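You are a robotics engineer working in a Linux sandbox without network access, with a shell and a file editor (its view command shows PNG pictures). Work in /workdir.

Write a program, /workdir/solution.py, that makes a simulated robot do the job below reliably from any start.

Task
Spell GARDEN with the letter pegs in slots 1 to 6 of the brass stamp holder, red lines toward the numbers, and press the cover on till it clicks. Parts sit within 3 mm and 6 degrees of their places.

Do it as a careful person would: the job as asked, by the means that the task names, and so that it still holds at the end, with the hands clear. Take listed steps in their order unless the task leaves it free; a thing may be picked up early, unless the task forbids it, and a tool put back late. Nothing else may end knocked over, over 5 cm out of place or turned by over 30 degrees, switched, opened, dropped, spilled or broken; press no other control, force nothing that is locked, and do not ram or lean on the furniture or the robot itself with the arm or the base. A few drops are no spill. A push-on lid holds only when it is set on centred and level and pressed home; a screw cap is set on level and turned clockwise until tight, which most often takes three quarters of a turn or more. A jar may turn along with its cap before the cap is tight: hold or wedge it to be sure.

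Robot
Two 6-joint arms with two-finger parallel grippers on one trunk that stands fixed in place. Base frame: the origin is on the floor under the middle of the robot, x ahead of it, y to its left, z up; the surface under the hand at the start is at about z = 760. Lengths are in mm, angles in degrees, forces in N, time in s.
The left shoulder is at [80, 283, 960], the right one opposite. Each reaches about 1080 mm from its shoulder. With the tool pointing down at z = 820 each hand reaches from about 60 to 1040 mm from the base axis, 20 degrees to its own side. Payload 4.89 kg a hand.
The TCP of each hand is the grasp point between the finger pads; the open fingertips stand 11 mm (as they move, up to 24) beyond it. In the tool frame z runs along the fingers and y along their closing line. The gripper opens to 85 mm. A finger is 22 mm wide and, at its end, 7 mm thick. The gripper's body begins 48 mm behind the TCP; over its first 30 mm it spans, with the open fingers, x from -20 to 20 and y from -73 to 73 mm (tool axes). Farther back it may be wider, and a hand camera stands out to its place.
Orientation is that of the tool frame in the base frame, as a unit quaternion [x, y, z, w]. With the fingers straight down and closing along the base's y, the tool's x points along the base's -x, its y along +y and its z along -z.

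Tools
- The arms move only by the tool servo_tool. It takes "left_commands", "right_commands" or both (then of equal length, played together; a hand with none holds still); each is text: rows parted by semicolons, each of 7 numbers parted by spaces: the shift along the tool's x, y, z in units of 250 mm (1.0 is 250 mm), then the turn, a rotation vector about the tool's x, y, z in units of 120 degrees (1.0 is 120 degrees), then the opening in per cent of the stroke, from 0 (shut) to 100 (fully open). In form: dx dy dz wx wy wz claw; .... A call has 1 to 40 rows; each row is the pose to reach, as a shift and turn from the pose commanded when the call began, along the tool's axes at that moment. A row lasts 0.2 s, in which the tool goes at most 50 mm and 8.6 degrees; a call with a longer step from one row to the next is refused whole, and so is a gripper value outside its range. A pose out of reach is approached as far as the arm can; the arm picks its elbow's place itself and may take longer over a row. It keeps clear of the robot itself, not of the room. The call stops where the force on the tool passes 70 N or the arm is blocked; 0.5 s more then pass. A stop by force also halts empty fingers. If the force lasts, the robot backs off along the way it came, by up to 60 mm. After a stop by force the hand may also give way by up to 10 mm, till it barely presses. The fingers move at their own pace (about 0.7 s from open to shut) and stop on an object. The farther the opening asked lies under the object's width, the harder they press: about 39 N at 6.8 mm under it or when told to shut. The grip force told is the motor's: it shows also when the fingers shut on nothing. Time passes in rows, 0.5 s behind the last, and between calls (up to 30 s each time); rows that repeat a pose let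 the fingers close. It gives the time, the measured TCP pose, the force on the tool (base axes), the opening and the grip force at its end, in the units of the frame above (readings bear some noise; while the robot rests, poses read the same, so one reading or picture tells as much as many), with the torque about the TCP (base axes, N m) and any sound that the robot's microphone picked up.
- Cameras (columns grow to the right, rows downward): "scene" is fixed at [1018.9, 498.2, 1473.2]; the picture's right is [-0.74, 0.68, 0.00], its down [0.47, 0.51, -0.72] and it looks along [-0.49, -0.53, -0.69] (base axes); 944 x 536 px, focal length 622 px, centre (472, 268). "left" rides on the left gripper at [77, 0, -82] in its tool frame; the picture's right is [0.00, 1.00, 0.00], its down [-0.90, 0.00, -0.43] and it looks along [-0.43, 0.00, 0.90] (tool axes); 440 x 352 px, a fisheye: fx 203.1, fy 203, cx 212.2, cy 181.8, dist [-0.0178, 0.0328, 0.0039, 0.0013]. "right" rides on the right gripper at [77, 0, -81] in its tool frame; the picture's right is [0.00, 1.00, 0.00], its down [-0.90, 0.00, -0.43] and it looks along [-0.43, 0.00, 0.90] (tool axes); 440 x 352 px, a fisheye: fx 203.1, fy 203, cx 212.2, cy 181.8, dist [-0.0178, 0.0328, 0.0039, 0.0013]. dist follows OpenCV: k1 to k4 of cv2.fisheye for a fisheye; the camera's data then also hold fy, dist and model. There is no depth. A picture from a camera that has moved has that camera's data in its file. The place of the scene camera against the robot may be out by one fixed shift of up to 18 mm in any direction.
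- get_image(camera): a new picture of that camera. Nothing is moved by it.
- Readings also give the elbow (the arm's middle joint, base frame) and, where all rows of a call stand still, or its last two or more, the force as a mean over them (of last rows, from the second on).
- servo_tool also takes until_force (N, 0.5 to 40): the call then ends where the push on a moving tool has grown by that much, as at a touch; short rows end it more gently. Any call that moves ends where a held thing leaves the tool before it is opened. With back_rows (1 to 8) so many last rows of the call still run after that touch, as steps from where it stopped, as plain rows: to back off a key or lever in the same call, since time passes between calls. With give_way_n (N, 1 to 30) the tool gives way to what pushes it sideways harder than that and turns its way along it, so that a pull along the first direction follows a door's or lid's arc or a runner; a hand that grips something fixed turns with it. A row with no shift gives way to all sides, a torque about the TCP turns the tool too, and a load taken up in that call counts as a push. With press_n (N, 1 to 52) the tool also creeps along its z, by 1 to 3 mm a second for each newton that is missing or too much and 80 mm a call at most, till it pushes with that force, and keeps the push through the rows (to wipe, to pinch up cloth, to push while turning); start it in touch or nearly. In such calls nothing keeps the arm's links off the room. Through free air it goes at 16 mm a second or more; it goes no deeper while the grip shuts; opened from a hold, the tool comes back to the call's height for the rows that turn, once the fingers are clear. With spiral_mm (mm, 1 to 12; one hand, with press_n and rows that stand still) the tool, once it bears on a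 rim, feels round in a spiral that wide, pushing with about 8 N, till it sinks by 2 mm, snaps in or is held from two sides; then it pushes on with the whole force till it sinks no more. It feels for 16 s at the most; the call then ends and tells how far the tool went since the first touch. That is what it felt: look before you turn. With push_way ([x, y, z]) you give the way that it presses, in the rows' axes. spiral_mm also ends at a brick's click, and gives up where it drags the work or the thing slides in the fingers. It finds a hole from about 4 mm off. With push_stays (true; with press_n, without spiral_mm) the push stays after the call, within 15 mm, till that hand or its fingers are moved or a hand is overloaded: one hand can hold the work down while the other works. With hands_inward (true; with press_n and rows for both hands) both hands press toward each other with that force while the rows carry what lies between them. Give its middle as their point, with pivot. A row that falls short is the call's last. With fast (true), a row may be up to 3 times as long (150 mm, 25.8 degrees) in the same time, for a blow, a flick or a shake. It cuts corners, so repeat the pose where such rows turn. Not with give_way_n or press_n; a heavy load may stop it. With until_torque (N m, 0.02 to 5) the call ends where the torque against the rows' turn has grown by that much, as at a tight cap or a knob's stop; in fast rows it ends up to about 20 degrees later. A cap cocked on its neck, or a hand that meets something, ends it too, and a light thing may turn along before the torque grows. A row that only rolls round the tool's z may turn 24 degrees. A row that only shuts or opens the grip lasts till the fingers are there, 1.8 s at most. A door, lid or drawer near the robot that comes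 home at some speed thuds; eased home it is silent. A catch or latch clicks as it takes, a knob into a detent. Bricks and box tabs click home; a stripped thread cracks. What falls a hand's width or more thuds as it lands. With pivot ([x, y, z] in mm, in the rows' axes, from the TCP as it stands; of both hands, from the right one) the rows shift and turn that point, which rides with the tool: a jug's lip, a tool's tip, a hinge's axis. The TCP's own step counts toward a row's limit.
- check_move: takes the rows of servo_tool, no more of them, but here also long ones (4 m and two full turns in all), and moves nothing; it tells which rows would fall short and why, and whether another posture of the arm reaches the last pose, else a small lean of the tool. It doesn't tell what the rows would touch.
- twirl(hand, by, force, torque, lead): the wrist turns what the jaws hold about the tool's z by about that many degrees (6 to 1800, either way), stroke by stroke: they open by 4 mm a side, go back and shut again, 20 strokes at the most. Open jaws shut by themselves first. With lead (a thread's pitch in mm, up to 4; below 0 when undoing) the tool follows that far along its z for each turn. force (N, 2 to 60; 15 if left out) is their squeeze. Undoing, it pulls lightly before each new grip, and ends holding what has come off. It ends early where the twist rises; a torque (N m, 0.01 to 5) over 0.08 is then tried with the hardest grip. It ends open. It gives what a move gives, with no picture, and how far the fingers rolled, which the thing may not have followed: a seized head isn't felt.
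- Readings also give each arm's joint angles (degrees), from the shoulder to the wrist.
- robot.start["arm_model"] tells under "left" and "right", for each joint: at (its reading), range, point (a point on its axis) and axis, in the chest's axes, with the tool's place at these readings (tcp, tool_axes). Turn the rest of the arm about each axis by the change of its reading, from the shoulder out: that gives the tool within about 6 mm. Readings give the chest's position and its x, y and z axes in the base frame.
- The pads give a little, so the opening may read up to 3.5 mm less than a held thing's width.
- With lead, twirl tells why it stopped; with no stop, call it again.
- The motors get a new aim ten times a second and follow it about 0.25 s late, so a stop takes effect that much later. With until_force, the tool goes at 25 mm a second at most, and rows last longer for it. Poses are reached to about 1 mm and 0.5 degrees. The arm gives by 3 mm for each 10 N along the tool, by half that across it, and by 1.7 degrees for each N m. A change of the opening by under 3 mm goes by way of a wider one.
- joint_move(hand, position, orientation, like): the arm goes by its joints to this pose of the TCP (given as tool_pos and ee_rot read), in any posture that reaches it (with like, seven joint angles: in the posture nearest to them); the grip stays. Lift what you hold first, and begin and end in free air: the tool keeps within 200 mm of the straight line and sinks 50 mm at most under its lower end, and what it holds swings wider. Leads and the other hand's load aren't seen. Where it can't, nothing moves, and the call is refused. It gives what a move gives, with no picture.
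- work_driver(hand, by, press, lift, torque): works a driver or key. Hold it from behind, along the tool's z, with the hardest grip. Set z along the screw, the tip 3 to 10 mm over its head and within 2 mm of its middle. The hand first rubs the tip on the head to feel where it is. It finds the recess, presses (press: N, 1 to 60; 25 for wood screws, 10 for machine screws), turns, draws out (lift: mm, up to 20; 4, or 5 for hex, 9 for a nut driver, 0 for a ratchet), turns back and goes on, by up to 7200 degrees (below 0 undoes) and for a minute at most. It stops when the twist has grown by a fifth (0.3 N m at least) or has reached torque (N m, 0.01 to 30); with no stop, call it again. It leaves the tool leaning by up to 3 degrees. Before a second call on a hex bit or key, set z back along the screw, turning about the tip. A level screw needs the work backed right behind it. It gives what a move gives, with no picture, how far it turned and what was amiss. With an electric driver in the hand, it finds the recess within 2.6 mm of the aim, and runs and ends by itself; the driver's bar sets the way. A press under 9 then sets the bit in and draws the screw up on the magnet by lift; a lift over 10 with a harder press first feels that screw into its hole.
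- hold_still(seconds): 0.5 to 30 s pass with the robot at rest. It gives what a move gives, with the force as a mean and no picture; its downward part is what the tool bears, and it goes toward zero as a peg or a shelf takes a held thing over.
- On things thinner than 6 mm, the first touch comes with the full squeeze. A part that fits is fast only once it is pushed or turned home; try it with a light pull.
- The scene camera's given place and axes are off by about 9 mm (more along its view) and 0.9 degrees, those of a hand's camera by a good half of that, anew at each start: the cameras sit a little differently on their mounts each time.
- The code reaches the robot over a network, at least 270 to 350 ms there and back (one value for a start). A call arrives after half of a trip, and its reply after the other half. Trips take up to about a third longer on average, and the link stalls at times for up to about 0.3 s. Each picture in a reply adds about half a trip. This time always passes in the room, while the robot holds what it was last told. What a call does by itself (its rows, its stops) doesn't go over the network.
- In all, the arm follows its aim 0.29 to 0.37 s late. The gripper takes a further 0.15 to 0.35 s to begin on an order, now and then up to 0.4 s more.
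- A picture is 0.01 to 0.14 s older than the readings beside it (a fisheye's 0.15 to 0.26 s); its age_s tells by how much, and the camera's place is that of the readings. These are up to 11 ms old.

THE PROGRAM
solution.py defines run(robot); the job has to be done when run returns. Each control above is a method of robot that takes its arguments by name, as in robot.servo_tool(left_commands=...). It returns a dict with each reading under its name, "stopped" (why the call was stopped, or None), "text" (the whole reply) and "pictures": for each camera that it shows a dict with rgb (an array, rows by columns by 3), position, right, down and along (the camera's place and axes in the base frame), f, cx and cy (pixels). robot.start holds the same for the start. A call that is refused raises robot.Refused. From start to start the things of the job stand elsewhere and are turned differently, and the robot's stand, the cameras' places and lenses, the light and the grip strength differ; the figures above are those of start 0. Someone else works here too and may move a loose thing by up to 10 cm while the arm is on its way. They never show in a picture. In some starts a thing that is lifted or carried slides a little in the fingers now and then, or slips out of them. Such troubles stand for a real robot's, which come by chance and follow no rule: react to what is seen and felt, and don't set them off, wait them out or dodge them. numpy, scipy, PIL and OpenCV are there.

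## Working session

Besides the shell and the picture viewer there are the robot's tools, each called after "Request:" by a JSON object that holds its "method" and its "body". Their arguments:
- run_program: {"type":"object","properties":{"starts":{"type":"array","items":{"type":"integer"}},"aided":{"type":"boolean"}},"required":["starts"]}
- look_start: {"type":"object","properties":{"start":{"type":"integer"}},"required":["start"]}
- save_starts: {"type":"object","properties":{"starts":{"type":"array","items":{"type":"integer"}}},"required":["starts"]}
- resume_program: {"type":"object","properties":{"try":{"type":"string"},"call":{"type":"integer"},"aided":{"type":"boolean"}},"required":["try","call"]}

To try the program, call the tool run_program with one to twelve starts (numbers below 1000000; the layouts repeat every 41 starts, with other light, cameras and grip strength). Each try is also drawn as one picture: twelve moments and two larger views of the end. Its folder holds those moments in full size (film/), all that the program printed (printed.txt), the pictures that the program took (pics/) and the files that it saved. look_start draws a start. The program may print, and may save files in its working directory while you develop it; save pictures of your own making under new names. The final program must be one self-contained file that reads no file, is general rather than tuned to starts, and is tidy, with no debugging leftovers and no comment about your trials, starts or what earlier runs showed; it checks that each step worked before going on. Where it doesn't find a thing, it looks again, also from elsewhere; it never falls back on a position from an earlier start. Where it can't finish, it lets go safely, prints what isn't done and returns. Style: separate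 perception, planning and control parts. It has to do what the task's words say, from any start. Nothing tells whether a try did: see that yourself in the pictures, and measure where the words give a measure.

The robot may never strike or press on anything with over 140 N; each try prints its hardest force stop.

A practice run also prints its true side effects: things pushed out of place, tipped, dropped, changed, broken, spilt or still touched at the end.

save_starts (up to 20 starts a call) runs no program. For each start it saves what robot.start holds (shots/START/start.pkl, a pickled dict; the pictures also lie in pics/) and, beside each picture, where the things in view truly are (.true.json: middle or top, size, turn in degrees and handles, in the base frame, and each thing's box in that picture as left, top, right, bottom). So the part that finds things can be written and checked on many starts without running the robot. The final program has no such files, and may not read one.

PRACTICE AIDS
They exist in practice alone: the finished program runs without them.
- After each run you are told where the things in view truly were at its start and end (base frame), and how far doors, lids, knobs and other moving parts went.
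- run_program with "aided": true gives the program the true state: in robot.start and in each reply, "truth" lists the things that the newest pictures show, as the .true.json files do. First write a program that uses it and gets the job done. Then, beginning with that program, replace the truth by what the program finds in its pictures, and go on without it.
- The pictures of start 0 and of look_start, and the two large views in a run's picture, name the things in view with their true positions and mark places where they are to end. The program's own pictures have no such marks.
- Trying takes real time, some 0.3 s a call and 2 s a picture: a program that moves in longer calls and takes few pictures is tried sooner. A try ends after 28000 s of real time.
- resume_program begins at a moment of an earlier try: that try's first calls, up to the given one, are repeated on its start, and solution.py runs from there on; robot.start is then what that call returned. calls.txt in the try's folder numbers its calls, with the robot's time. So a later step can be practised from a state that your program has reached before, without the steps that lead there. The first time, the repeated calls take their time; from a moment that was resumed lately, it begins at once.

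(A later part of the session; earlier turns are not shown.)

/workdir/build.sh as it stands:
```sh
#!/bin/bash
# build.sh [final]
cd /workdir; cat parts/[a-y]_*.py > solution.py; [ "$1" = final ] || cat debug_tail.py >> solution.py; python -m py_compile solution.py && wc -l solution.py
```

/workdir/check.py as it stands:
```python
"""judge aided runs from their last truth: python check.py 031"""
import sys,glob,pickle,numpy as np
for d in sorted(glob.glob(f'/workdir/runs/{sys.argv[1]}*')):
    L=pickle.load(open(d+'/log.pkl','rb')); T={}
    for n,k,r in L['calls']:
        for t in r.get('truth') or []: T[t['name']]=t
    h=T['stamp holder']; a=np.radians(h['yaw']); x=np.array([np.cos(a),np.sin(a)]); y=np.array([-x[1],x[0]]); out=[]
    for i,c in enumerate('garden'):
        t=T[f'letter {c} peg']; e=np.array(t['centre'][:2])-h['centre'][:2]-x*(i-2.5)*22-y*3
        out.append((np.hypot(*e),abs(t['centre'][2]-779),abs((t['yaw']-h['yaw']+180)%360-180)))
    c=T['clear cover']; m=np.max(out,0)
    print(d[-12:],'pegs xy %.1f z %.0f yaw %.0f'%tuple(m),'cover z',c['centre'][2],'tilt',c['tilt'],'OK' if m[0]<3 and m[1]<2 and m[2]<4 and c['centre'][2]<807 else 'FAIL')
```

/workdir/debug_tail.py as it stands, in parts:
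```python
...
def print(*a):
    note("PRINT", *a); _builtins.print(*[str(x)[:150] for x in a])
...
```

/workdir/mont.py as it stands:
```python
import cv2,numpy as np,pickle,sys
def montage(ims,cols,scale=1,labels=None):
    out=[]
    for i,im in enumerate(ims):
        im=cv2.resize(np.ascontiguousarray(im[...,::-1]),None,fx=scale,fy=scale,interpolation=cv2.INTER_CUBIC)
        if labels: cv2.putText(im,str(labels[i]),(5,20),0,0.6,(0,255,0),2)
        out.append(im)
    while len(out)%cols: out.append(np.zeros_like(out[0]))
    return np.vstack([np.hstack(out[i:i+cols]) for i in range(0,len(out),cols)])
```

Request:
{"method": "run_program", "body": {"starts": [1024,1025,1026,1027,1028,1029,1030,1031,1032]}}

```text
start 1024: the program ran to its end; ended at 704 s after 264 calls; force stops 0; side effects: none; picture: runs/036_start1024/film.png
truly, at the start (base frame, mm): stamp holder middle [657.0, -6.0, 777.0], turned -58.0 degrees; letter g peg middle [729.0, 292.0, 786.0], turned 55.0 degrees; letter a peg middle [581.0, 288.0, 786.0], turned 101.0 degrees; letter r peg middle [594.0, -386.0, 770.0], turned -99.0 degrees; letter d peg middle [638.0, 145.0, 786.0], turned 139.0 degrees; letter e peg middle [741.0, 204.0, 770.0], turned -179.0 degrees; letter n peg middle [752.0, -305.0, 770.0], turned -11.0 degrees; clear cover middle [630.0, -264.0, 793.0], turned 88.0 degrees; letter t peg middle [622.0, 255.0, 786.0], turned -20.0 degrees; letter s peg middle [675.0, 207.0, 786.0], turned 161.0 degrees; first letter board middle [619.0, 223.0, 764.0], turned -104.0 degrees; letter b peg middle [552.0, -230.0, 786.0], turned 89.0 degrees; second letter board middle [607.0, -234.0, 764.0], turned -94.0 degrees; square acrylic block middle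 [802.0, -172.0, 770.0], turned -77.0 degrees; long lettering stamp middle [802.0, -172.0, 764.0], turned 103.0 degrees; No 7 number stamp middle [991.0, 328.0, 769.0], turned -80.0 degrees
truly, at the end (base frame, mm): stamp holder middle [656.0, -6.0, 777.0], turned -58.0 degrees; letter g peg middle [629.0, 42.0, 779.0], turned -58.0 degrees; letter a peg middle [641.0, 23.0, 779.0], turned -58.0 degrees; letter r peg middle [653.0, 5.0, 779.0], turned -58.0 degrees; letter d peg middle [665.0, -14.0, 779.0], turned -58.0 degrees; letter e peg middle [676.0, -32.0, 779.0], turned -58.0 degrees; letter n peg middle [688.0, -51.0, 779.0], turned -58.0 degrees; clear cover middle [659.0, -4.0, 805.0], turned 122.0 degrees; letter t peg middle [622.0, 255.0, 786.0], turned -20.0 degrees; letter b peg middle [552.0, -230.0, 786.0], turned 89.0 degrees; white tag middle [790.0, -610.0, 760.0], turned -96.0 degrees; second letter board middle [607.0, -234.0, 764.0], turned -94.0 degrees; first letter board middle [619.0, 223.0, 764.0], turned -104.0 degrees; letter s peg middle [675.0, 207.0, 786.0], turned 161.0 degrees
truly, parts that move: heat tool switch slides from 0 (shut) to 12 (open) mm: 0 at the start, 0 to 0 on the way, 0 at the end
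GARDEN is set and the cover has clicked on.

start 1025: the program ran to its end; ended at 688 s after 266 calls; force stops 0; side effects: none; picture: runs/036_start1025/film.png
truly, at the start (base frame, mm): stamp holder middle [720.0, -21.0, 777.0], turned -105.0 degrees; letter g peg middle [828.0, 206.0, 773.0], turned -172.0 degrees; letter a peg middle [733.0, 104.0, 770.0], turned 60.0 degrees; letter r peg middle [641.0, -420.0, 778.0], turned 174.0 degrees; letter d peg middle [647.0, 323.0, 786.0], turned 104.0 degrees; letter e peg middle [628.0, 158.0, 786.0], turned -81.0 degrees; letter n peg middle [623.0, -198.0, 786.0], turned -52.0 degrees; clear cover middle [713.0, -245.0, 793.0], turned -93.0 degrees; letter b peg middle [613.0, -240.0, 786.0], turned 90.0 degrees; letter t peg middle [671.0, 269.0, 786.0], turned 3.0 degrees; letter s peg middle [738.0, 245.0, 786.0], turned -176.0 degrees; second letter board middle [668.0, -243.0, 764.0], turned -93.0 degrees; first letter board middle [681.0, 238.0, 764.0], turned -81.0 degrees
truly, at the end (base frame, mm): stamp holder middle [719.0, -21.0, 777.0], turned -105.0 degrees; letter g peg middle [736.0, 31.0, 779.0], turned -105.0 degrees; letter a peg middle [731.0, 10.0, 779.0], turned -105.0 degrees; letter r peg middle [725.0, -12.0, 779.0], turned -105.0 degrees; letter d peg middle [720.0, -33.0, 779.0], turned -105.0 degrees; letter e peg middle [714.0, -54.0, 779.0], turned -105.0 degrees; letter n peg middle [708.0, -75.0, 779.0], turned -105.0 degrees; clear cover middle [722.0, -22.0, 805.0], turned -105.0 degrees; letter t peg middle [671.0, 269.0, 786.0], turned 3.0 degrees; letter b peg middle [613.0, -240.0, 786.0], turned 90.0 degrees; second letter board middle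 [668.0, -243.0, 764.0], turned -93.0 degrees; first letter board middle [681.0, 238.0, 764.0], turned -81.0 degrees; white tag middle [840.0, -610.0, 760.0], turned -96.0 degrees; letter s peg middle [738.0, 245.0, 786.0], turned -176.0 degrees
truly, parts that move: heat tool switch slides from 0 (shut) to 12 (open) mm: 0 at the start, 0 to 0 on the way, 0 at the end
GARDEN is set and the cover has clicked on.

start 1026: the program ran to its end; ended at 425 s after 173 calls; force stops 0; side effects: none; picture: runs/036_start1026/film.png
truly, at the start (base frame, mm): stamp holder middle [626.0, 8.0, 777.0], turned 173.0 degrees; letter g peg middle [587.0, 297.0, 786.0], turned 111.0 degrees; letter a peg middle [548.0, 264.0, 786.0], turned -88.0 degrees; letter r peg middle [537.0, -250.0, 786.0], turned -9.0 degrees; letter d peg middle [551.0, 146.0, 786.0], turned 0.0 degrees; letter e peg middle [677.0, 303.0, 786.0], turned 103.0 degrees; letter n peg middle [725.0, -266.0, 786.0], turned -143.0 degrees; clear cover middle [597.0, -353.0, 789.0], turned 156.0 degrees; letter b peg middle [575.0, -240.0, 786.0], turned 93.0 degrees; second letter board middle [630.0, -240.0, 764.0], turned -90.0 degrees; letter t peg middle [621.0, 234.0, 786.0], turned -1.0 degrees; first letter board middle [628.0, 203.0, 764.0], turned -85.0 degrees; letter s peg middle [686.0, 205.0, 786.0], turned 180.0 degrees; square acrylic block middle [802.0, -172.0, 770.0], turned -77.0 degrees; long lettering stamp middle [802.0, -172.0, 764.0], turned 103.0 degrees; ink pad lid middle [864.0, -278.0, 766.0], turned -4.0 degrees
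truly, at the end (base frame, mm): stamp holder middle [629.0, 6.0, 777.0], turned 174.0 degrees; letter g peg middle [683.0, -2.0, 779.0], turned 174.0 degrees; letter a peg middle [661.0, 0.0, 779.0], turned 174.0 degrees; letter r peg middle [639.0, 2.0, 779.0], turned 174.0 degrees; letter d peg middle [617.0, 4.0, 779.0], turned 174.0 degrees; letter e peg middle [596.0, 7.0, 779.0], turned 174.0 degrees; letter n peg middle [574.0, 9.0, 779.0], turned 174.0 degrees; clear cover middle [627.0, 6.0, 813.0], turned 176.0 degrees; letter b peg middle [575.0, -240.0, 786.0], turned 93.0 degrees; white tag middle [790.0, -610.0, 760.0], turned -96.0 degrees; letter t peg middle [621.0, 234.0, 786.0], turned -1.0 degrees; second letter board middle [630.0, -240.0, 764.0], turned -90.0 degrees; first letter board middle [628.0, 203.0, 764.0], turned -85.0 degrees; letter s peg middle [686.0, 205.0, 786.0], turned 180.0 degrees; heat tool switch middle [910.0, -621.0, 820.0], slid to 0.0 (shut 0.0, open 12.0)
truly, parts that move: heat tool switch slides from 0 (shut) to 12 (open) mm: 0 at the start, 0 to 0 on the way, 0 at the end
GARDEN is set and the cover has clicked on.

start 1027: the program ran to its end; ended at 615 s after 243 calls; force stops 0; side effects: none; picture: runs/036_start1027/film.png
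truly, at the start (base frame, mm): stamp holder middle [657.0, 85.0, 777.0], turned -73.0 degrees; letter g peg middle [726.0, 341.0, 786.0], turned 7.0 degrees; letter a peg middle [540.0, 309.0, 786.0], turned -144.0 degrees; letter r peg middle [539.0, -29.0, 778.0], turned 25.0 degrees; letter d peg middle [548.0, 250.0, 786.0], turned -51.0 degrees; letter e peg middle [698.0, 174.0, 773.0], turned -171.0 degrees; letter n peg middle [569.0, -251.0, 786.0], turned 83.0 degrees; clear cover middle [694.0, -251.0, 789.0], turned -32.0 degrees; letter t peg middle [626.0, 370.0, 786.0], turned -14.0 degrees; first letter board middle [626.0, 338.0, 764.0], turned -98.0 degrees; letter b peg middle [553.0, -155.0, 786.0], turned 83.0 degrees; letter s peg middle [683.0, 328.0, 786.0], turned 167.0 degrees; second letter board middle [607.0, -165.0, 764.0], turned -100.0 degrees; square acrylic block middle [802.0, -72.0, 770.0], turned -77.0 degrees; long lettering stamp middle [802.0, -72.0, 764.0], turned 103.0 degrees
truly, at the end (base frame, mm): stamp holder middle [657.0, 85.0, 777.0], turned -73.0 degrees; letter g peg middle [643.0, 138.0, 779.0], turned -73.0 degrees; letter a peg middle [650.0, 117.0, 779.0], turned -73.0 degrees; letter r peg middle [656.0, 96.0, 779.0], turned -73.0 degrees; letter d peg middle [663.0, 75.0, 779.0], turned -73.0 degrees; letter e peg middle [670.0, 54.0, 779.0], turned -73.0 degrees; letter n peg middle [676.0, 33.0, 779.0], turned -73.0 degrees; clear cover middle [659.0, 86.0, 805.0], turned -73.0 degrees; letter t peg middle [626.0, 370.0, 786.0], turned -14.0 degrees; first letter board middle [626.0, 338.0, 764.0], turned -98.0 degrees; letter s peg middle [683.0, 328.0, 786.0], turned 167.0 degrees; white tag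 middle [790.0, -510.0, 760.0], turned -96.0 degrees; letter b peg middle [553.0, -155.0, 786.0], turned 83.0 degrees; second letter board middle [607.0, -165.0, 764.0], turned -100.0 degrees; heat tool switch middle [910.0, -521.0, 820.0], slid to 0.0 (shut 0.0, open 12.0)
truly, parts that move: heat tool switch slides from 0 (shut) to 12 (open) mm: 0 at the start, 0 to 0 on the way, 0 at the end
set_letter: the left hand lost what it held
set_letter: the peg is not where it was
GARDEN is set and the cover has clicked on.

start 1028: the program ran to its end; ended at 699 s after 263 calls; force stops 0; side effects: none; picture: runs/036_start1028/film.png
truly, at the start (base frame, mm): stamp holder middle [629.0, 54.0, 777.0], turned -80.0 degrees; letter g peg middle [577.0, 248.0, 786.0], turned -176.0 degrees; letter a peg middle [731.0, 224.0, 786.0], turned 60.0 degrees; letter r peg middle [752.0, -248.0, 770.0], turned 2.0 degrees; letter d peg middle [603.0, 365.0, 786.0], turned 86.0 degrees; letter e peg middle [516.0, 159.0, 778.0], turned -150.0 degrees; letter n peg middle [589.0, -313.0, 770.0], turned 68.0 degrees; clear cover middle [629.0, -75.0, 793.0], turned 0.0 degrees; letter t peg middle [623.0, 317.0, 786.0], turned -1.0 degrees; letter b peg middle [559.0, -159.0, 786.0], turned 85.0 degrees; letter s peg middle [689.0, 289.0, 786.0], turned -180.0 degrees; first letter board middle [631.0, 285.0, 764.0], turned -85.0 degrees; second letter board middle [613.0, -167.0, 764.0], turned -98.0 degrees; square acrylic block middle [802.0, -122.0, 770.0], turned -77.0 degrees; long lettering stamp middle [802.0, -122.0, 764.0], turned 103.0 degrees; ink pad lid middle [864.0, -228.0, 766.0], turned -4.0 degrees
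truly, at the end (base frame, mm): stamp holder middle [629.0, 54.0, 777.0], turned -80.0 degrees; letter g peg middle [622.0, 109.0, 779.0], turned -80.0 degrees; letter a peg middle [626.0, 87.0, 779.0], turned -80.0 degrees; letter r peg middle [630.0, 65.0, 779.0], turned -79.0 degrees; letter d peg middle [634.0, 44.0, 779.0], turned -80.0 degrees; letter e peg middle [638.0, 22.0, 779.0], turned -80.0 degrees; letter n peg middle [642.0, 0.0, 779.0], turned -80.0 degrees; clear cover middle [632.0, 55.0, 805.0], turned -79.0 degrees; letter t peg middle [623.0, 317.0, 786.0], turned -1.0 degrees; first letter board middle [631.0, 285.0, 764.0], turned -85.0 degrees; letter s peg middle [689.0, 289.0, 786.0], turned -180.0 degrees; white tag middle [790.0, -560.0, 760.0], turned -96.0 degrees; letter b peg middle [559.0, -159.0, 786.0], turned 85.0 degrees; second letter board middle [613.0, -167.0, 764.0], turned -98.0 degrees
truly, parts that move: heat tool switch slides from 0 (shut) to 12 (open) mm: 0 at the start, 0 to 0 on the way, 0 at the end
set_cover: what the right hand holds sits badly in the fingers
GARDEN is set and the cover has clicked on.

start 1029: the program ran to its end; ended at 482 s after 194 calls; force stops 0; side effects: none; picture: runs/036_start1029/film.png
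truly, at the start (base frame, mm): stamp holder middle [622.0, -52.0, 777.0], turned -32.0 degrees; letter g peg middle [526.0, 120.0, 786.0], turned 46.0 degrees; letter a peg middle [668.0, 111.0, 786.0], turned 120.0 degrees; letter r peg middle [745.0, -366.0, 778.0], turned 71.0 degrees; letter d peg middle [572.0, 197.0, 786.0], turned 54.0 degrees; letter e peg middle [634.0, 277.0, 786.0], turned 8.0 degrees; letter n peg middle [480.0, -233.0, 773.0], turned 91.0 degrees; clear cover middle [663.0, -282.0, 793.0], turned -70.0 degrees; letter b peg middle [575.0, -290.0, 786.0], turned 93.0 degrees; second letter board middle [630.0, -290.0, 764.0], turned -90.0 degrees; letter t peg middle [627.0, 212.0, 786.0], turned -26.0 degrees; square acrylic block middle [802.0, -222.0, 770.0], turned -77.0 degrees; letter s peg middle [675.0, 158.0, 786.0], turned 155.0 degrees; long lettering stamp middle [802.0, -222.0, 764.0], turned 103.0 degrees; first letter board middle [621.0, 180.0, 764.0], turned -110.0 degrees; ink pad lid middle [864.0, -328.0, 766.0], turned -4.0 degrees
truly, at the end (base frame, mm): stamp holder middle [621.0, -55.0, 777.0], turned -31.0 degrees; letter g peg middle [576.0, -24.0, 779.0], turned -31.0 degrees; letter a peg middle [595.0, -35.0, 779.0], turned -31.0 degrees; letter r peg middle [613.0, -47.0, 779.0], turned -31.0 degrees; letter d peg middle [632.0, -58.0, 779.0], turned -31.0 degrees; letter e peg middle [651.0, -69.0, 779.0], turned -31.0 degrees; letter n peg middle [670.0, -80.0, 779.0], turned -31.0 degrees; clear cover middle [622.0, -52.0, 805.0], turned -31.0 degrees; letter b peg middle [575.0, -290.0, 786.0], turned 93.0 degrees; second letter board middle [630.0, -290.0, 764.0], turned -90.0 degrees; white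 tag middle [790.0, -660.0, 760.0], turned -96.0 degrees; letter t peg middle [627.0, 212.0, 786.0], turned -26.0 degrees; first letter board middle [621.0, 180.0, 764.0], turned -110.0 degrees
GARDEN is set and the cover has clicked on.

start 1030: the program ran to its end; ended at 482 s after 196 calls; force stops 0; side effects: none; picture: runs/036_start1030/film.png
truly, at the start (base frame, mm): stamp holder middle [626.0, 80.0, 777.0], turned -168.0 degrees; letter g peg middle [730.0, 366.0, 786.0], turned -154.0 degrees; letter a peg middle [629.0, 289.0, 786.0], turned 95.0 degrees; letter r peg middle [610.0, -156.0, 786.0], turned -142.0 degrees; letter d peg middle [508.0, 163.0, 773.0], turned 164.0 degrees; letter e peg middle [632.0, 381.0, 786.0], turned -5.0 degrees; letter n peg middle [523.0, -118.0, 786.0], turned 3.0 degrees; clear cover middle [643.0, -272.0, 789.0], turned 94.0 degrees; letter b peg middle [554.0, -212.0, 786.0], turned 106.0 degrees; second letter board middle [607.0, -200.0, 764.0], turned -77.0 degrees; letter t peg middle [625.0, 339.0, 786.0], turned -11.0 degrees; letter s peg middle [685.0, 300.0, 786.0], turned 170.0 degrees; first letter board middle [628.0, 307.0, 764.0], turned -95.0 degrees; square acrylic block middle [802.0, -122.0, 770.0], turned -77.0 degrees; long lettering stamp middle [802.0, -122.0, 764.0], turned 103.0 degrees; ink pad lid middle [864.0, -228.0, 766.0], turned -4.0 degrees
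truly, at the end (base frame, mm): stamp holder middle [626.0, 80.0, 777.0], turned -168.0 degrees; letter g peg middle [681.0, 89.0, 779.0], turned -168.0 degrees; letter a peg middle [659.0, 84.0, 779.0], turned -168.0 degrees; letter r peg middle [637.0, 79.0, 779.0], turned -168.0 degrees; letter d peg middle [616.0, 75.0, 779.0], turned -167.0 degrees; letter e peg middle [594.0, 70.0, 779.0], turned -168.0 degrees; letter n peg middle [573.0, 65.0, 779.0], turned -168.0 degrees; clear cover middle [627.0, 77.0, 805.0], turned 12.0 degrees; letter t peg middle [625.0, 339.0, 786.0], turned -11.0 degrees; first letter board middle [628.0, 307.0, 764.0], turned -95.0 degrees; letter s peg middle [685.0, 300.0, 786.0], turned 170.0 degrees; white tag middle [790.0, -560.0, 760.0], turned -96.0 degrees; letter b peg middle [554.0, -211.0, 786.0], turned 106.0 degrees; second letter board middle [607.0, -199.0, 764.0], turned -77.0 degrees; heat tool switch middle [910.0, -571.0, 820.0], slid to 0.0 (shut 0.0, open 12.0)
truly, parts that move: heat tool switch slides from 0 (shut) to 12 (open) mm: 0 at the start, 0 to 0 on the way, 0 at the end
GARDEN is set and the cover has clicked on.

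start 1031: the program ran to its end; ended at 533 s after 211 calls; force stops 0; side effects: none; picture: runs/036_start1031/film.png
truly, at the start (base frame, mm): stamp holder middle [677.0, -46.0, 777.0], turned 146.0 degrees; letter g peg middle [799.0, 290.0, 771.0], turned 7.0 degrees; letter a peg middle [757.0, 114.0, 778.0], turned -124.0 degrees; letter r peg middle [541.0, -173.0, 770.0], turned -179.0 degrees; letter d peg middle [663.0, 334.0, 786.0], turned 143.0 degrees; letter e peg middle [749.0, 307.0, 786.0], turned 102.0 degrees; letter n peg middle [712.0, -210.0, 786.0], turned 105.0 degrees; clear cover middle [755.0, -337.0, 789.0], turned -41.0 degrees; letter b peg middle [624.0, -261.0, 786.0], turned 93.0 degrees; second letter board middle [679.0, -261.0, 764.0], turned -90.0 degrees; letter t peg middle [664.0, 293.0, 786.0], turned -1.0 degrees; letter s peg middle [730.0, 265.0, 786.0], turned -180.0 degrees; first letter board middle [672.0, 261.0, 764.0], turned -85.0 degrees; square acrylic block middle [852.0, -172.0, 770.0], turned -77.0 degrees; long lettering stamp middle [852.0, -172.0, 764.0], turned 103.0 degrees
truly, at the end (base frame, mm): stamp holder middle [677.0, -46.0, 777.0], turned 146.0 degrees; letter g peg middle [721.0, -79.0, 779.0], turned 146.0 degrees; letter a peg middle [703.0, -67.0, 779.0], turned 146.0 degrees; letter r peg middle [685.0, -54.0, 779.0], turned 146.0 degrees; letter d peg middle [666.0, -42.0, 779.0], turned 146.0 degrees; letter e peg middle [648.0, -30.0, 779.0], turned 146.0 degrees; letter n peg middle [630.0, -18.0, 779.0], turned 146.0 degrees; clear cover middle [676.0, -49.0, 805.0], turned -34.0 degrees; letter t peg middle [664.0, 293.0, 786.0], turned -1.0 degrees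; letter b peg middle [624.0, -261.0, 786.0], turned 93.0 degrees; first letter board middle [672.0, 261.0, 764.0], turned -85.0 degrees; second letter board middle [679.0, -261.0, 764.0], turned -90.0 degrees; letter s peg middle [730.0, 265.0, 786.0], turned -180.0 degrees; white tag middle [840.0, -610.0, 760.0], turned -96.0 degrees
GARDEN is set and the cover has clicked on.

start 1032: the program ran to its end; ended at 452 s after 189 calls; force stops 0; side effects: none; picture: runs/036_start1032/film.png
truly, at the start (base frame, mm): stamp holder middle [683.0, -79.0, 777.0], turned 52.0 degrees; letter g peg middle [616.0, 247.0, 786.0], turned 17.0 degrees; letter a peg middle [753.0, 97.0, 786.0], turned -122.0 degrees; letter r peg middle [575.0, -250.0, 786.0], turned 30.0 degrees; letter d peg middle [615.0, 122.0, 786.0], turned -143.0 degrees; letter e peg middle [794.0, 213.0, 786.0], turned -27.0 degrees; letter n peg middle [766.0, -336.0, 786.0], turned -34.0 degrees; clear cover middle [720.0, -298.0, 793.0], turned -89.0 degrees; letter b peg middle [620.0, -300.0, 786.0], turned 94.0 degrees; letter t peg middle [690.0, 195.0, 786.0], turned -10.0 degrees; first letter board middle [693.0, 163.0, 764.0], turned -94.0 degrees; second letter board middle [675.0, -299.0, 764.0], turned -89.0 degrees; letter s peg middle [750.0, 157.0, 786.0], turned 171.0 degrees; square acrylic block middle [852.0, -221.0, 770.0], turned -77.0 degrees; long lettering stamp middle [852.0, -221.0, 764.0], turned 103.0 degrees; ink pad lid middle [914.0, -328.0, 766.0], turned -4.0 degrees
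truly, at the end (base frame, mm): stamp holder middle [615.0, -59.0, 777.0], turned 78.0 degrees; letter g peg middle [601.0, -112.0, 779.0], turned 78.0 degrees; letter a peg middle [606.0, -90.0, 779.0], turned 78.0 degrees; letter r peg middle [610.0, -69.0, 779.0], turned 78.0 degrees; letter d peg middle [615.0, -47.0, 779.0], turned 79.0 degrees; letter e peg middle [619.0, -25.0, 779.0], turned 78.0 degrees; letter n peg middle [624.0, -4.0, 779.0], turned 78.0 degrees; clear cover middle [612.0, -58.0, 805.0], turned -102.0 degrees; letter b peg middle [620.0, -300.0, 786.0], turned 94.0 degrees; second letter board middle [675.0, -299.0, 764.0], turned -89.0 degrees; white tag middle [840.0, -660.0, 760.0], turned -96.0 degrees; letter t peg middle [690.0, 195.0, 786.0], turned -10.0 degrees
GARDEN is set and the cover has clicked on.
```

```bash
cd /workdir; tail -20 runs/036_start1026/calls.txt; ls runs/036_start1026/pics | tail -12; python - <<'E'
import glob,cv2
from mont import montage
fs=sorted(glob.glob('runs/036_start1026/pics/*.png'))[-4:]
cv2.imwrite('tmp/a.png',montage([cv2.resize(cv2.imread(f)[...,::-1],None,fx=1.5,fy=1.5,interpolation=cv2.INTER_CUBIC) for f in fs],2,labels=[f[-14:-4] for f in fs]))
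E
```

```text
154 369.8 s servo_tool
155 373.8 s servo_tool
156 374.3 s get_image
157 377.6 s servo_tool
158 379.4 s servo_tool
159 383.9 s servo_tool
160 384.3 s get_image
161 387.8 s servo_tool
162 388.1 s get_image
163 389.9 s servo_tool
164 392.7 s servo_tool
165 403.2 s servo_tool
166 405.2 s servo_tool
167 408.1 s servo_tool
168 412.4 s servo_tool
169 413.6 s servo_tool
170 415.8 s servo_tool
171 418.2 s servo_tool
172 419.8 s servo_tool
173 424.3 s servo_tool
181_right.json
181_right.png
183_right.json
183_right.png
185_right.json
185_right.png
189_right.json
189_right.png
193_right.json
193_right.png
195_right.json
195_right.png
```

View /workdir/tmp/a.png

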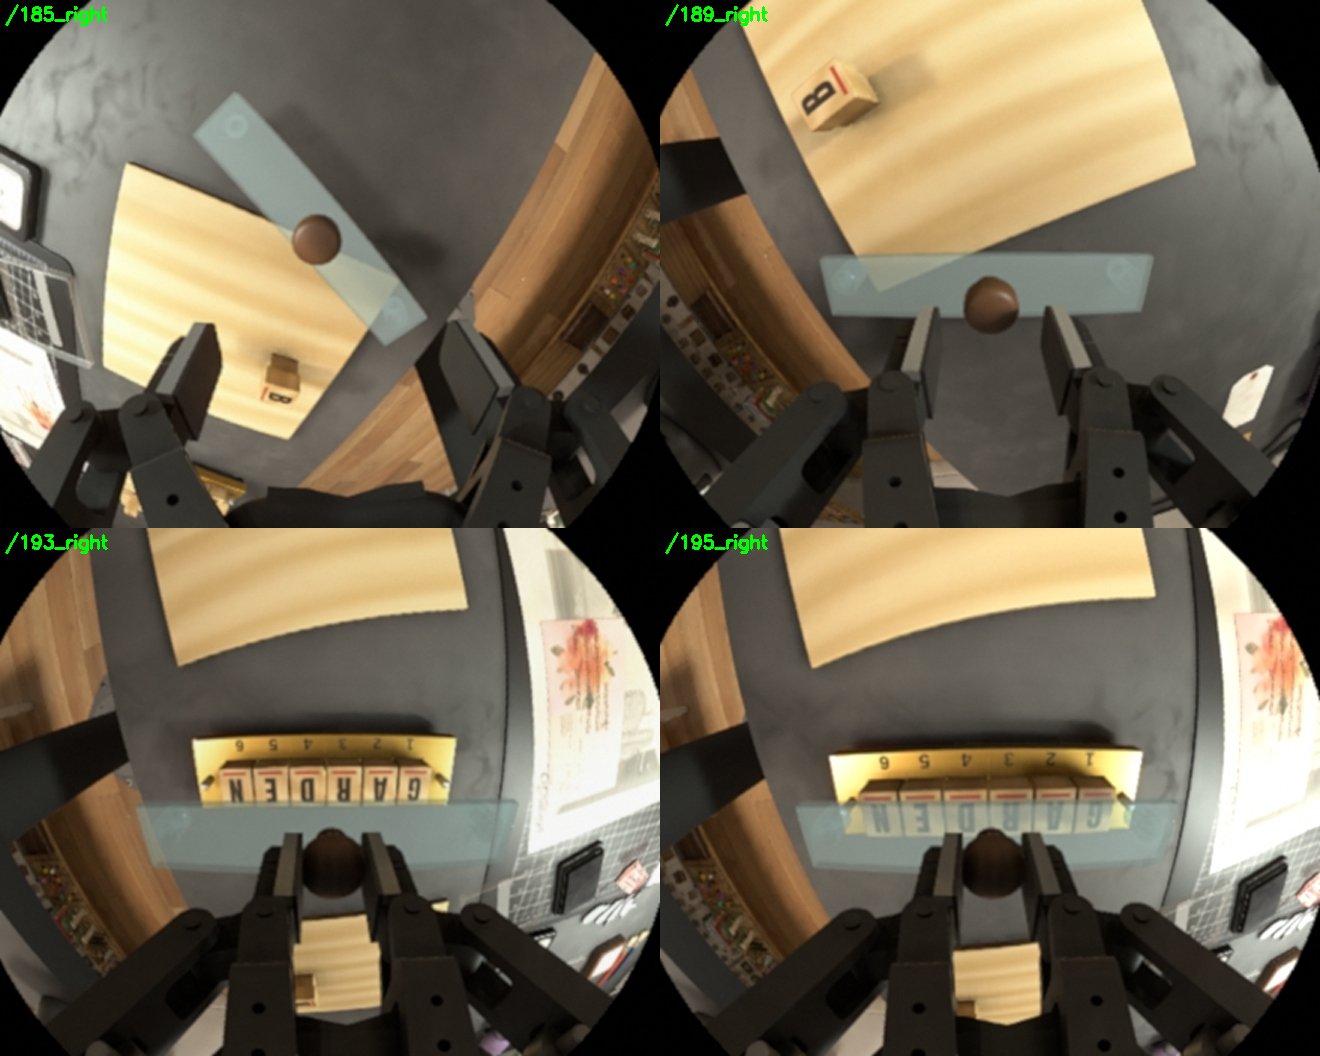

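```bash
cd /workdir && ./build.sh
```

```text
2061 solution.py
```

Request:
{"method": "run_program", "body": {"starts": [1026,1028], "aided": true}}

```text
start 1026: the program ran to its end; ended at 404 s after 168 calls; force stops 0; side effects: none; picture: runs/037_start1026/film.png
truly, at the start (base frame, mm): stamp holder middle [626.0, 8.0, 777.0], turned 173.0 degrees; letter g peg middle [587.0, 297.0, 786.0], turned 111.0 degrees; letter a peg middle [548.0, 264.0, 786.0], turned -88.0 degrees; letter r peg middle [537.0, -250.0, 786.0], turned -9.0 degrees; letter d peg middle [551.0, 146.0, 786.0], turned 0.0 degrees; letter e peg middle [677.0, 303.0, 786.0], turned 103.0 degrees; letter n peg middle [725.0, -266.0, 786.0], turned -143.0 degrees; clear cover middle [597.0, -353.0, 789.0], turned 156.0 degrees; letter b peg middle [575.0, -240.0, 786.0], turned 93.0 degrees; second letter board middle [630.0, -240.0, 764.0], turned -90.0 degrees; letter t peg middle [621.0, 234.0, 786.0], turned -1.0 degrees; first letter board middle [628.0, 203.0, 764.0], turned -85.0 degrees; letter s peg middle [686.0, 205.0, 786.0], turned 180.0 degrees; square acrylic block middle [802.0, -172.0, 770.0], turned -77.0 degrees; long lettering stamp middle [802.0, -172.0, 764.0], turned 103.0 degrees; ink pad lid middle [864.0, -278.0, 766.0], turned -4.0 degrees
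truly, at the end (base frame, mm): stamp holder middle [626.0, 8.0, 777.0], turned 173.0 degrees; letter g peg middle [681.0, -1.0, 779.0], turned 173.0 degrees; letter a peg middle [659.0, 1.0, 779.0], turned 173.0 degrees; letter r peg middle [637.0, 4.0, 779.0], turned 174.0 degrees; letter d peg middle [615.0, 7.0, 779.0], turned 174.0 degrees; letter e peg middle [593.0, 9.0, 779.0], turned 173.0 degrees; letter n peg middle [571.0, 11.0, 779.0], turned 173.0 degrees; clear cover middle [626.0, 5.0, 805.0], turned 174.0 degrees; letter b peg middle [575.0, -240.0, 786.0], turned 93.0 degrees; letter t peg middle [621.0, 234.0, 786.0], turned -1.0 degrees; white tag middle [790.0, -610.0, 760.0], turned -96.0 degrees; second letter board middle [630.0, -240.0, 764.0], turned -90.0 degrees; first letter board middle [628.0, 203.0, 764.0], turned -85.0 degrees; letter s peg middle [686.0, 205.0, 786.0], turned 180.0 degrees
truly, parts that move: heat tool switch slides from 0 (shut) to 12 (open) mm: 0 at the start, 0 to 0 on the way, 0 at the end
GARDEN is set and the cover has clicked on.

start 1028: the program ran to its end; ended at 623 s after 235 calls; force stops 0; side effects: none; picture: runs/037_start1028/film.png
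truly, at the start (base frame, mm): stamp holder middle [629.0, 54.0, 777.0], turned -80.0 degrees; letter g peg middle [577.0, 248.0, 786.0], turned -176.0 degrees; letter a peg middle [731.0, 224.0, 786.0], turned 60.0 degrees; letter r peg middle [752.0, -248.0, 770.0], turned 2.0 degrees; letter d peg middle [603.0, 365.0, 786.0], turned 86.0 degrees; letter e peg middle [516.0, 159.0, 778.0], turned -150.0 degrees; letter n peg middle [589.0, -313.0, 770.0], turned 68.0 degrees; clear cover middle [629.0, -75.0, 793.0], turned 0.0 degrees; letter t peg middle [623.0, 317.0, 786.0], turned -1.0 degrees; letter b peg middle [559.0, -159.0, 786.0], turned 85.0 degrees; letter s peg middle [689.0, 289.0, 786.0], turned -180.0 degrees; first letter board middle [631.0, 285.0, 764.0], turned -85.0 degrees; second letter board middle [613.0, -167.0, 764.0], turned -98.0 degrees; square acrylic block middle [802.0, -122.0, 770.0], turned -77.0 degrees; long lettering stamp middle [802.0, -122.0, 764.0], turned 103.0 degrees; ink pad lid middle [864.0, -228.0, 766.0], turned -4.0 degrees
truly, at the end (base frame, mm): stamp holder middle [629.0, 54.0, 777.0], turned -80.0 degrees; letter g peg middle [622.0, 108.0, 779.0], turned -80.0 degrees; letter a peg middle [626.0, 87.0, 779.0], turned -79.0 degrees; letter r peg middle [630.0, 65.0, 779.0], turned -80.0 degrees; letter d peg middle [634.0, 44.0, 779.0], turned -80.0 degrees; letter e peg middle [638.0, 22.0, 779.0], turned -80.0 degrees; letter n peg middle [642.0, 0.0, 779.0], turned -80.0 degrees; clear cover middle [632.0, 55.0, 805.0], turned -79.0 degrees; letter t peg middle [623.0, 317.0, 786.0], turned -1.0 degrees; first letter board middle [631.0, 285.0, 764.0], turned -85.0 degrees; letter s peg middle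 [689.0, 289.0, 786.0], turned -180.0 degrees; white tag middle [790.0, -560.0, 760.0], turned -96.0 degrees; letter b peg middle [559.0, -159.0, 786.0], turned 85.0 degrees; second letter board middle [613.0, -167.0, 764.0], turned -98.0 degrees
truly, parts that move: heat tool switch slides from 0 (shut) to 12 (open) mm: 0 at the start, 0 to 0 on the way, 0 at the end
GARDEN is set and the cover has clicked on.
```

```bash
cd /workdir && python check.py 037; for s in 1026 1028; do echo == $s; sed -n '/> pick_cover/,$p' runs/037_start$s/notes.txt | cut -c1-330; done
```

```text
37_start1026 pegs xy 1.0 z 0 yaw 1 cover z 805.0 tilt 0 OK
37_start1028 pegs xy 0.8 z 0 yaw 1 cover z 805.0 tilt 0 OK
== 1026
 357.7   > pick_cover [Pickup(right w24 open 36 cost 1.9 <[ 0.    0.   31.13] yaw -90.0 z[ 0.  0. -1.]>)]
 374.9    view54 right persist/set_cover/pick_cover [ 600.2 -354.5  844.1]
 374.9    > take [right <[ 598.52 -354.14  818.91] yaw 65.4 z[-0.05  0.02 -1.  ]>]
 378.5       . right 10 {'until_force': 4} [ 598.8 -354.2  819.2] err [ 0.28 -0.06  0.29] F [0.3, -0.6, 1.0] M [0.02, 0.0, 0.02] w 40.0 0.1 []
 380.3       . right 1 {} [ 599.  -354.   818.7] err [ 0.34  0.17 -0.36] F [-0.2, -0.2, -0.1] M [-0.01, -0.05, -0.01] w 23.7 35.7 []
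 380.3   < pick_cover right cpu 0.1
 380.3   > press_on [right <[ 0.  0. 24.] yaw 0.0 z[0. 0. 1.]>]
 380.3    > fit_in [right <[ 0.  0. 24.] yaw 0.0 z[0. 0. 1.]> 15.00 5.00]
 384.7         TRUE clear cover [626.0, 7.0, 860.0] yaw 173.0 tilt 1 [835.0, 886.0]
 384.7     view55 right fit_in/sight/measure_load [626.3   6.4 889.7]
 384.7     < find_held_cover <[626.21   5.5  858.65] yaw 174.2 z[-0.01 -0.    1.  ]> cpu 0.2
 384.7     < track_holder <[626.16   5.56 779.81] yaw 173.2 z[0. 0. 1.]> cpu 0.1
 388.5         TRUE clear cover [626.0, 6.0, 825.0] yaw 172.0 tilt 2 [799.0, 851.0]
 388.5       . right 10 {'until_force': 4} [626.4   6.1 854.4] err [-0.09 -0.38 -0.46] F [-0.3, 0.9, 0.5] M [-0.01, -0.02, -0.01] w 23.7 35.3 []
 388.5     view56 right fit_in/sight/measure_load [626.4   6.1 854.4]
 388.5     < find_held_cover <[625.86   4.83 823.23] yaw 171.3 z[0.01 0.   1.  ]> cpu 0.2
 388.5     < track_holder <[626.19   5.1  779.81] yaw 173.1 z[0. 0. 1.]> cpu 0.0
 390.8         TRUE clear cover [626.0, 6.0, 823.0] yaw 174.0 tilt 1 [798.0, 849.0]
 390.8       . right 2 {'until_force': 4} [626.2   6.  852.9] err [-0.27 -0.23 -0.09] F [0.1, 0.0, -1.1] M [-0.03, -0.04, 0.0] w 23.7 35.6 []
 394.3         TRUE clear cover [626.0, 5.0, 805.0] yaw 174.0 tilt 1 [780.0, 830.0]
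 394.3       . right 11 {'until_force': 8} [625.8   5.4 834.3] err [-0.67 -0.83  3.31] F [-0.2, 0.0, 0.8] M [0.09, 0.01, -0.11] w 23.7 35.4 ['heard: snap', 'stopped in row 11 (right hand): the force on the tool changed by as much as was asked; the commanded pose now ']
 396.2        TRUE clear cover [626.0, 5.0, 805.0] yaw 174.0 tilt 0 [780.0, 830.0]
 396.2      . right 6 {'until_force': 12} [625.8   5.2 834.5] err [-0.67 -1.03  8.51] F [0.2, -0.5, 0.8] M [0.15, 0.0, -0.03] w 23.7 36.1 ['stopped in row 5 (right hand): the force on the tool changed by as much as was asked; the commanded pose now l']
 397.8      . right 1 {} [626.3   6.1 834.4] err [-0.17 -0.13 -0.1 ] F [1.0, -0.5, -0.2] M [-0.03, -0.01, -0.01] w 40.6 0.1 []
 399.3  > restore [S]
 399.3  > restore [T]
 399.3  > restore [B]
 403.9  PRINT GARDEN is set and the cover has clicked on.
 403.9  END real 300 cpu 42
== 1028
 579.9   > pick_cover [Pickup(right w24 open 36 cost 2.3 <[ 0.    0.   31.13] yaw -90.0 z[ 0.  0. -1.]>)]
 591.9    view72 right persist/set_cover/pick_cover [629.3 -75.8 847.4]
 591.9    > take [right <[629.09 -74.73 822.31] yaw -90.3 z[-0.  0. -1.]>]
 595.5       . right 10 {'until_force': 4} [628.7 -73.9 822. ] err [-0.39  0.83 -0.31] F [-0.3, -0.1, 0.4] M [0.01, 0.01, 0.01] w 39.8 0.1 []
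 597.4       . right 1 {} [628.6 -73.9 822.1] err [-0.3   0.41 -0.06] F [0.5, -0.1, 0.0] M [0.0, -0.04, 0.01] w 23.8 45.1 []
 597.4   < pick_cover right cpu 0.1
 597.4   > press_on [right <[ 0.  0. 24.] yaw 0.0 z[0. 0. 1.]>]
 597.4    > fit_in [right <[ 0.  0. 24.] yaw 0.0 z[0. 0. 1.]> 15.00 5.00]
 602.0         TRUE clear cover [632.0, 54.0, 861.0] yaw -79.0 tilt 0 [836.0, 886.0]
 602.0     view73 right fit_in/sight/measure_load [633.2  54.9 890.4]
 602.0     < find_held_cover <[632.31  54.53 860.18] yaw -79.1 z[ 0. -0.  1.]> cpu 0.2
 602.0     < track_holder <[631.84  54.66 779.91] yaw -79.7 z[0. 0. 1.]> cpu 0.1
 605.9         TRUE clear cover [632.0, 55.0, 825.0] yaw -80.0 tilt 0 [800.0, 851.0]
 605.9       . right 10 {'until_force': 4} [633.   55.6 854.5] err [0.28 0.55 0.38] F [0.0, 0.5, 0.5] M [0.02, 0.04, 0.0] w 23.8 44.9 []
 605.9     view74 right fit_in/sight/measure_load [633.   55.6 854.5]
 605.9     < find_held_cover <[632.16  55.21 822.81] yaw -79.9 z[-0.    0.02  1.  ]> cpu 0.2
 605.9     < track_holder <[631.99  54.65 779.91] yaw -79.6 z[0. 0. 1.]> cpu 0.1
 608.1         TRUE clear cover [632.0, 55.0, 824.0] yaw -79.0 tilt 1 [798.0, 850.0]
 608.1       . right 2 {'until_force': 4} [633.4  54.6 853.4] err [ 0.5   0.04 -0.2 ] F [-0.7, 0.3, -0.4] M [-0.01, 0.0, -0.01] w 23.8 45.1 []
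 611.4         TRUE clear cover [632.0, 55.0, 805.0] yaw -79.0 tilt 0 [780.0, 830.0]
 611.4       . right 11 {'until_force': 8} [633.2  54.6 834. ] err [0.3  0.04 2.4 ] F [-0.8, -0.6, 6.7] M [-0.27, -0.06, 0.0] w 23.8 44.5 ['heard: snap']
 613.2      . right 4 {'until_force': 12} [633.2  54.6 834. ] err [0.3  0.04 7.4 ] F [-4.2, -1.6, 17.6] M [-0.28, 0.05, 0.02] w 23.8 44.7 []
 615.7      . right 1 {} [633.1  54.6 834. ] err [0.2  0.04 7.4 ] F [0.8, -0.4, -0.1] M [-0.01, 0.01, -0.03] w 39.9 0.0 []
 617.3  > restore [B]
 617.3  > restore [S]
 617.3  > restore [T]
 622.4  PRINT GARDEN is set and the cover has clicked on.
 622.4  END real 439 cpu 59
```

```bash
cd /workdir && cat > tmp/probe.py <<'E'
def run(robot):
    s=robot.start
    print([l[:260] for l in s["text"].split("\n") if not l.startswith(("left","chest","right_joint","right_elbow"))])
    r=robot.get_image(camera="right")
    for t in r.get("truth") or []:
        if t["name"] in ("clear cover","stamp holder"): print(t["name"],t["centre"],t["yaw"],t["tilt"],t["foot_top_z"])
E
cp tmp/probe.py solution.py
```

```text
(no output)
```

Request:
{"method": "resume_program", "body": {"try": "036_start1026", "call": 165, "aided": true}}

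```text
start 1026: the program ran to its end; ended at 404 s after 1 calls; force stops 0; side effects: wd cover is still touched; picture: runs/038_start1026/film.png
truly, at the start (base frame, mm): stamp holder middle [626.0, 8.0, 777.0], turned 173.0 degrees; letter g peg middle [587.0, 297.0, 786.0], turned 111.0 degrees; letter a peg middle [548.0, 264.0, 786.0], turned -88.0 degrees; letter r peg middle [537.0, -250.0, 786.0], turned -9.0 degrees; letter d peg middle [551.0, 146.0, 786.0], turned 0.0 degrees; letter e peg middle [677.0, 303.0, 786.0], turned 103.0 degrees; letter n peg middle [725.0, -266.0, 786.0], turned -143.0 degrees; clear cover middle [597.0, -353.0, 789.0], turned 156.0 degrees; letter b peg middle [575.0, -240.0, 786.0], turned 93.0 degrees; second letter board middle [630.0, -240.0, 764.0], turned -90.0 degrees; letter t peg middle [621.0, 234.0, 786.0], turned -1.0 degrees; first letter board middle [628.0, 203.0, 764.0], turned -85.0 degrees; letter s peg middle [686.0, 205.0, 786.0], turned 180.0 degrees; square acrylic block middle [802.0, -172.0, 770.0], turned -77.0 degrees; long lettering stamp middle [802.0, -172.0, 764.0], turned 103.0 degrees; ink pad lid middle [864.0, -278.0, 766.0], turned -4.0 degrees
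truly, at the end (base frame, mm): stamp holder middle [628.0, 7.0, 777.0], turned 174.0 degrees; letter g peg middle [682.0, -2.0, 779.0], turned 174.0 degrees; letter a peg middle [660.0, 0.0, 779.0], turned 174.0 degrees; letter r peg middle [638.0, 2.0, 779.0], turned 174.0 degrees; letter d peg middle [616.0, 5.0, 779.0], turned 174.0 degrees; letter e peg middle [594.0, 7.0, 779.0], turned 174.0 degrees; letter n peg middle [573.0, 9.0, 779.0], turned 174.0 degrees; clear cover middle [626.0, 5.0, 813.0], turned 175.0 degrees; first letter board middle [628.0, 203.0, 764.0], turned -85.0 degrees; letter s peg middle [686.0, 205.0, 786.0], turned 180.0 degrees; letter t peg middle [621.0, 234.0, 786.0], turned -1.0 degrees; letter b peg middle [575.0, -240.0, 786.0], turned 93.0 degrees; pink ledger card middle [866.0, 33.0, 763.0], turned -82.0 degrees; second letter board middle [630.0, -240.0, 764.0], turned -90.0 degrees; square acrylic block middle [802.0, -172.0, 770.0], turned -77.0 degrees; long lettering stamp middle [802.0, -172.0, 764.0], turned 103.0 degrees
truly, parts that move: heat tool switch slides from 0 (shut) to 12 (open) mm: 0 at the start, 0 to 0 on the way, 0 at the end
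['time: 403.2', 'right_tool_pos: [623.3, 4.4, 842.4]', 'right_ee_rot: [0.726, 0.687, 0.02, 0.024]', 'right_contact_force: [-0.1, -0.1, 0.1]', 'right_mean force: [-1.15, 0.4, 7.04]', 'right_moment: [-0.09, -0.01, -0.01]', 'right_grip_width: 23.6', 'right_finger_force: 35.8', "right joints allow a turn about the tool's z of: [50.0, -290.0]", 'the right tool went since the first touch: [-1.6, -3.6, -5.0]', 'stopped in row 3 (right hand): it sank and bears again, or is held from two sides; the commanded pose is now the measured one']
stamp holder [628.0, 7.0, 777.0] 174.0 0 [760.0, 795.0]
clear cover [626.0, 5.0, 813.0] 175.0 5 [781.0, 846.0]
```

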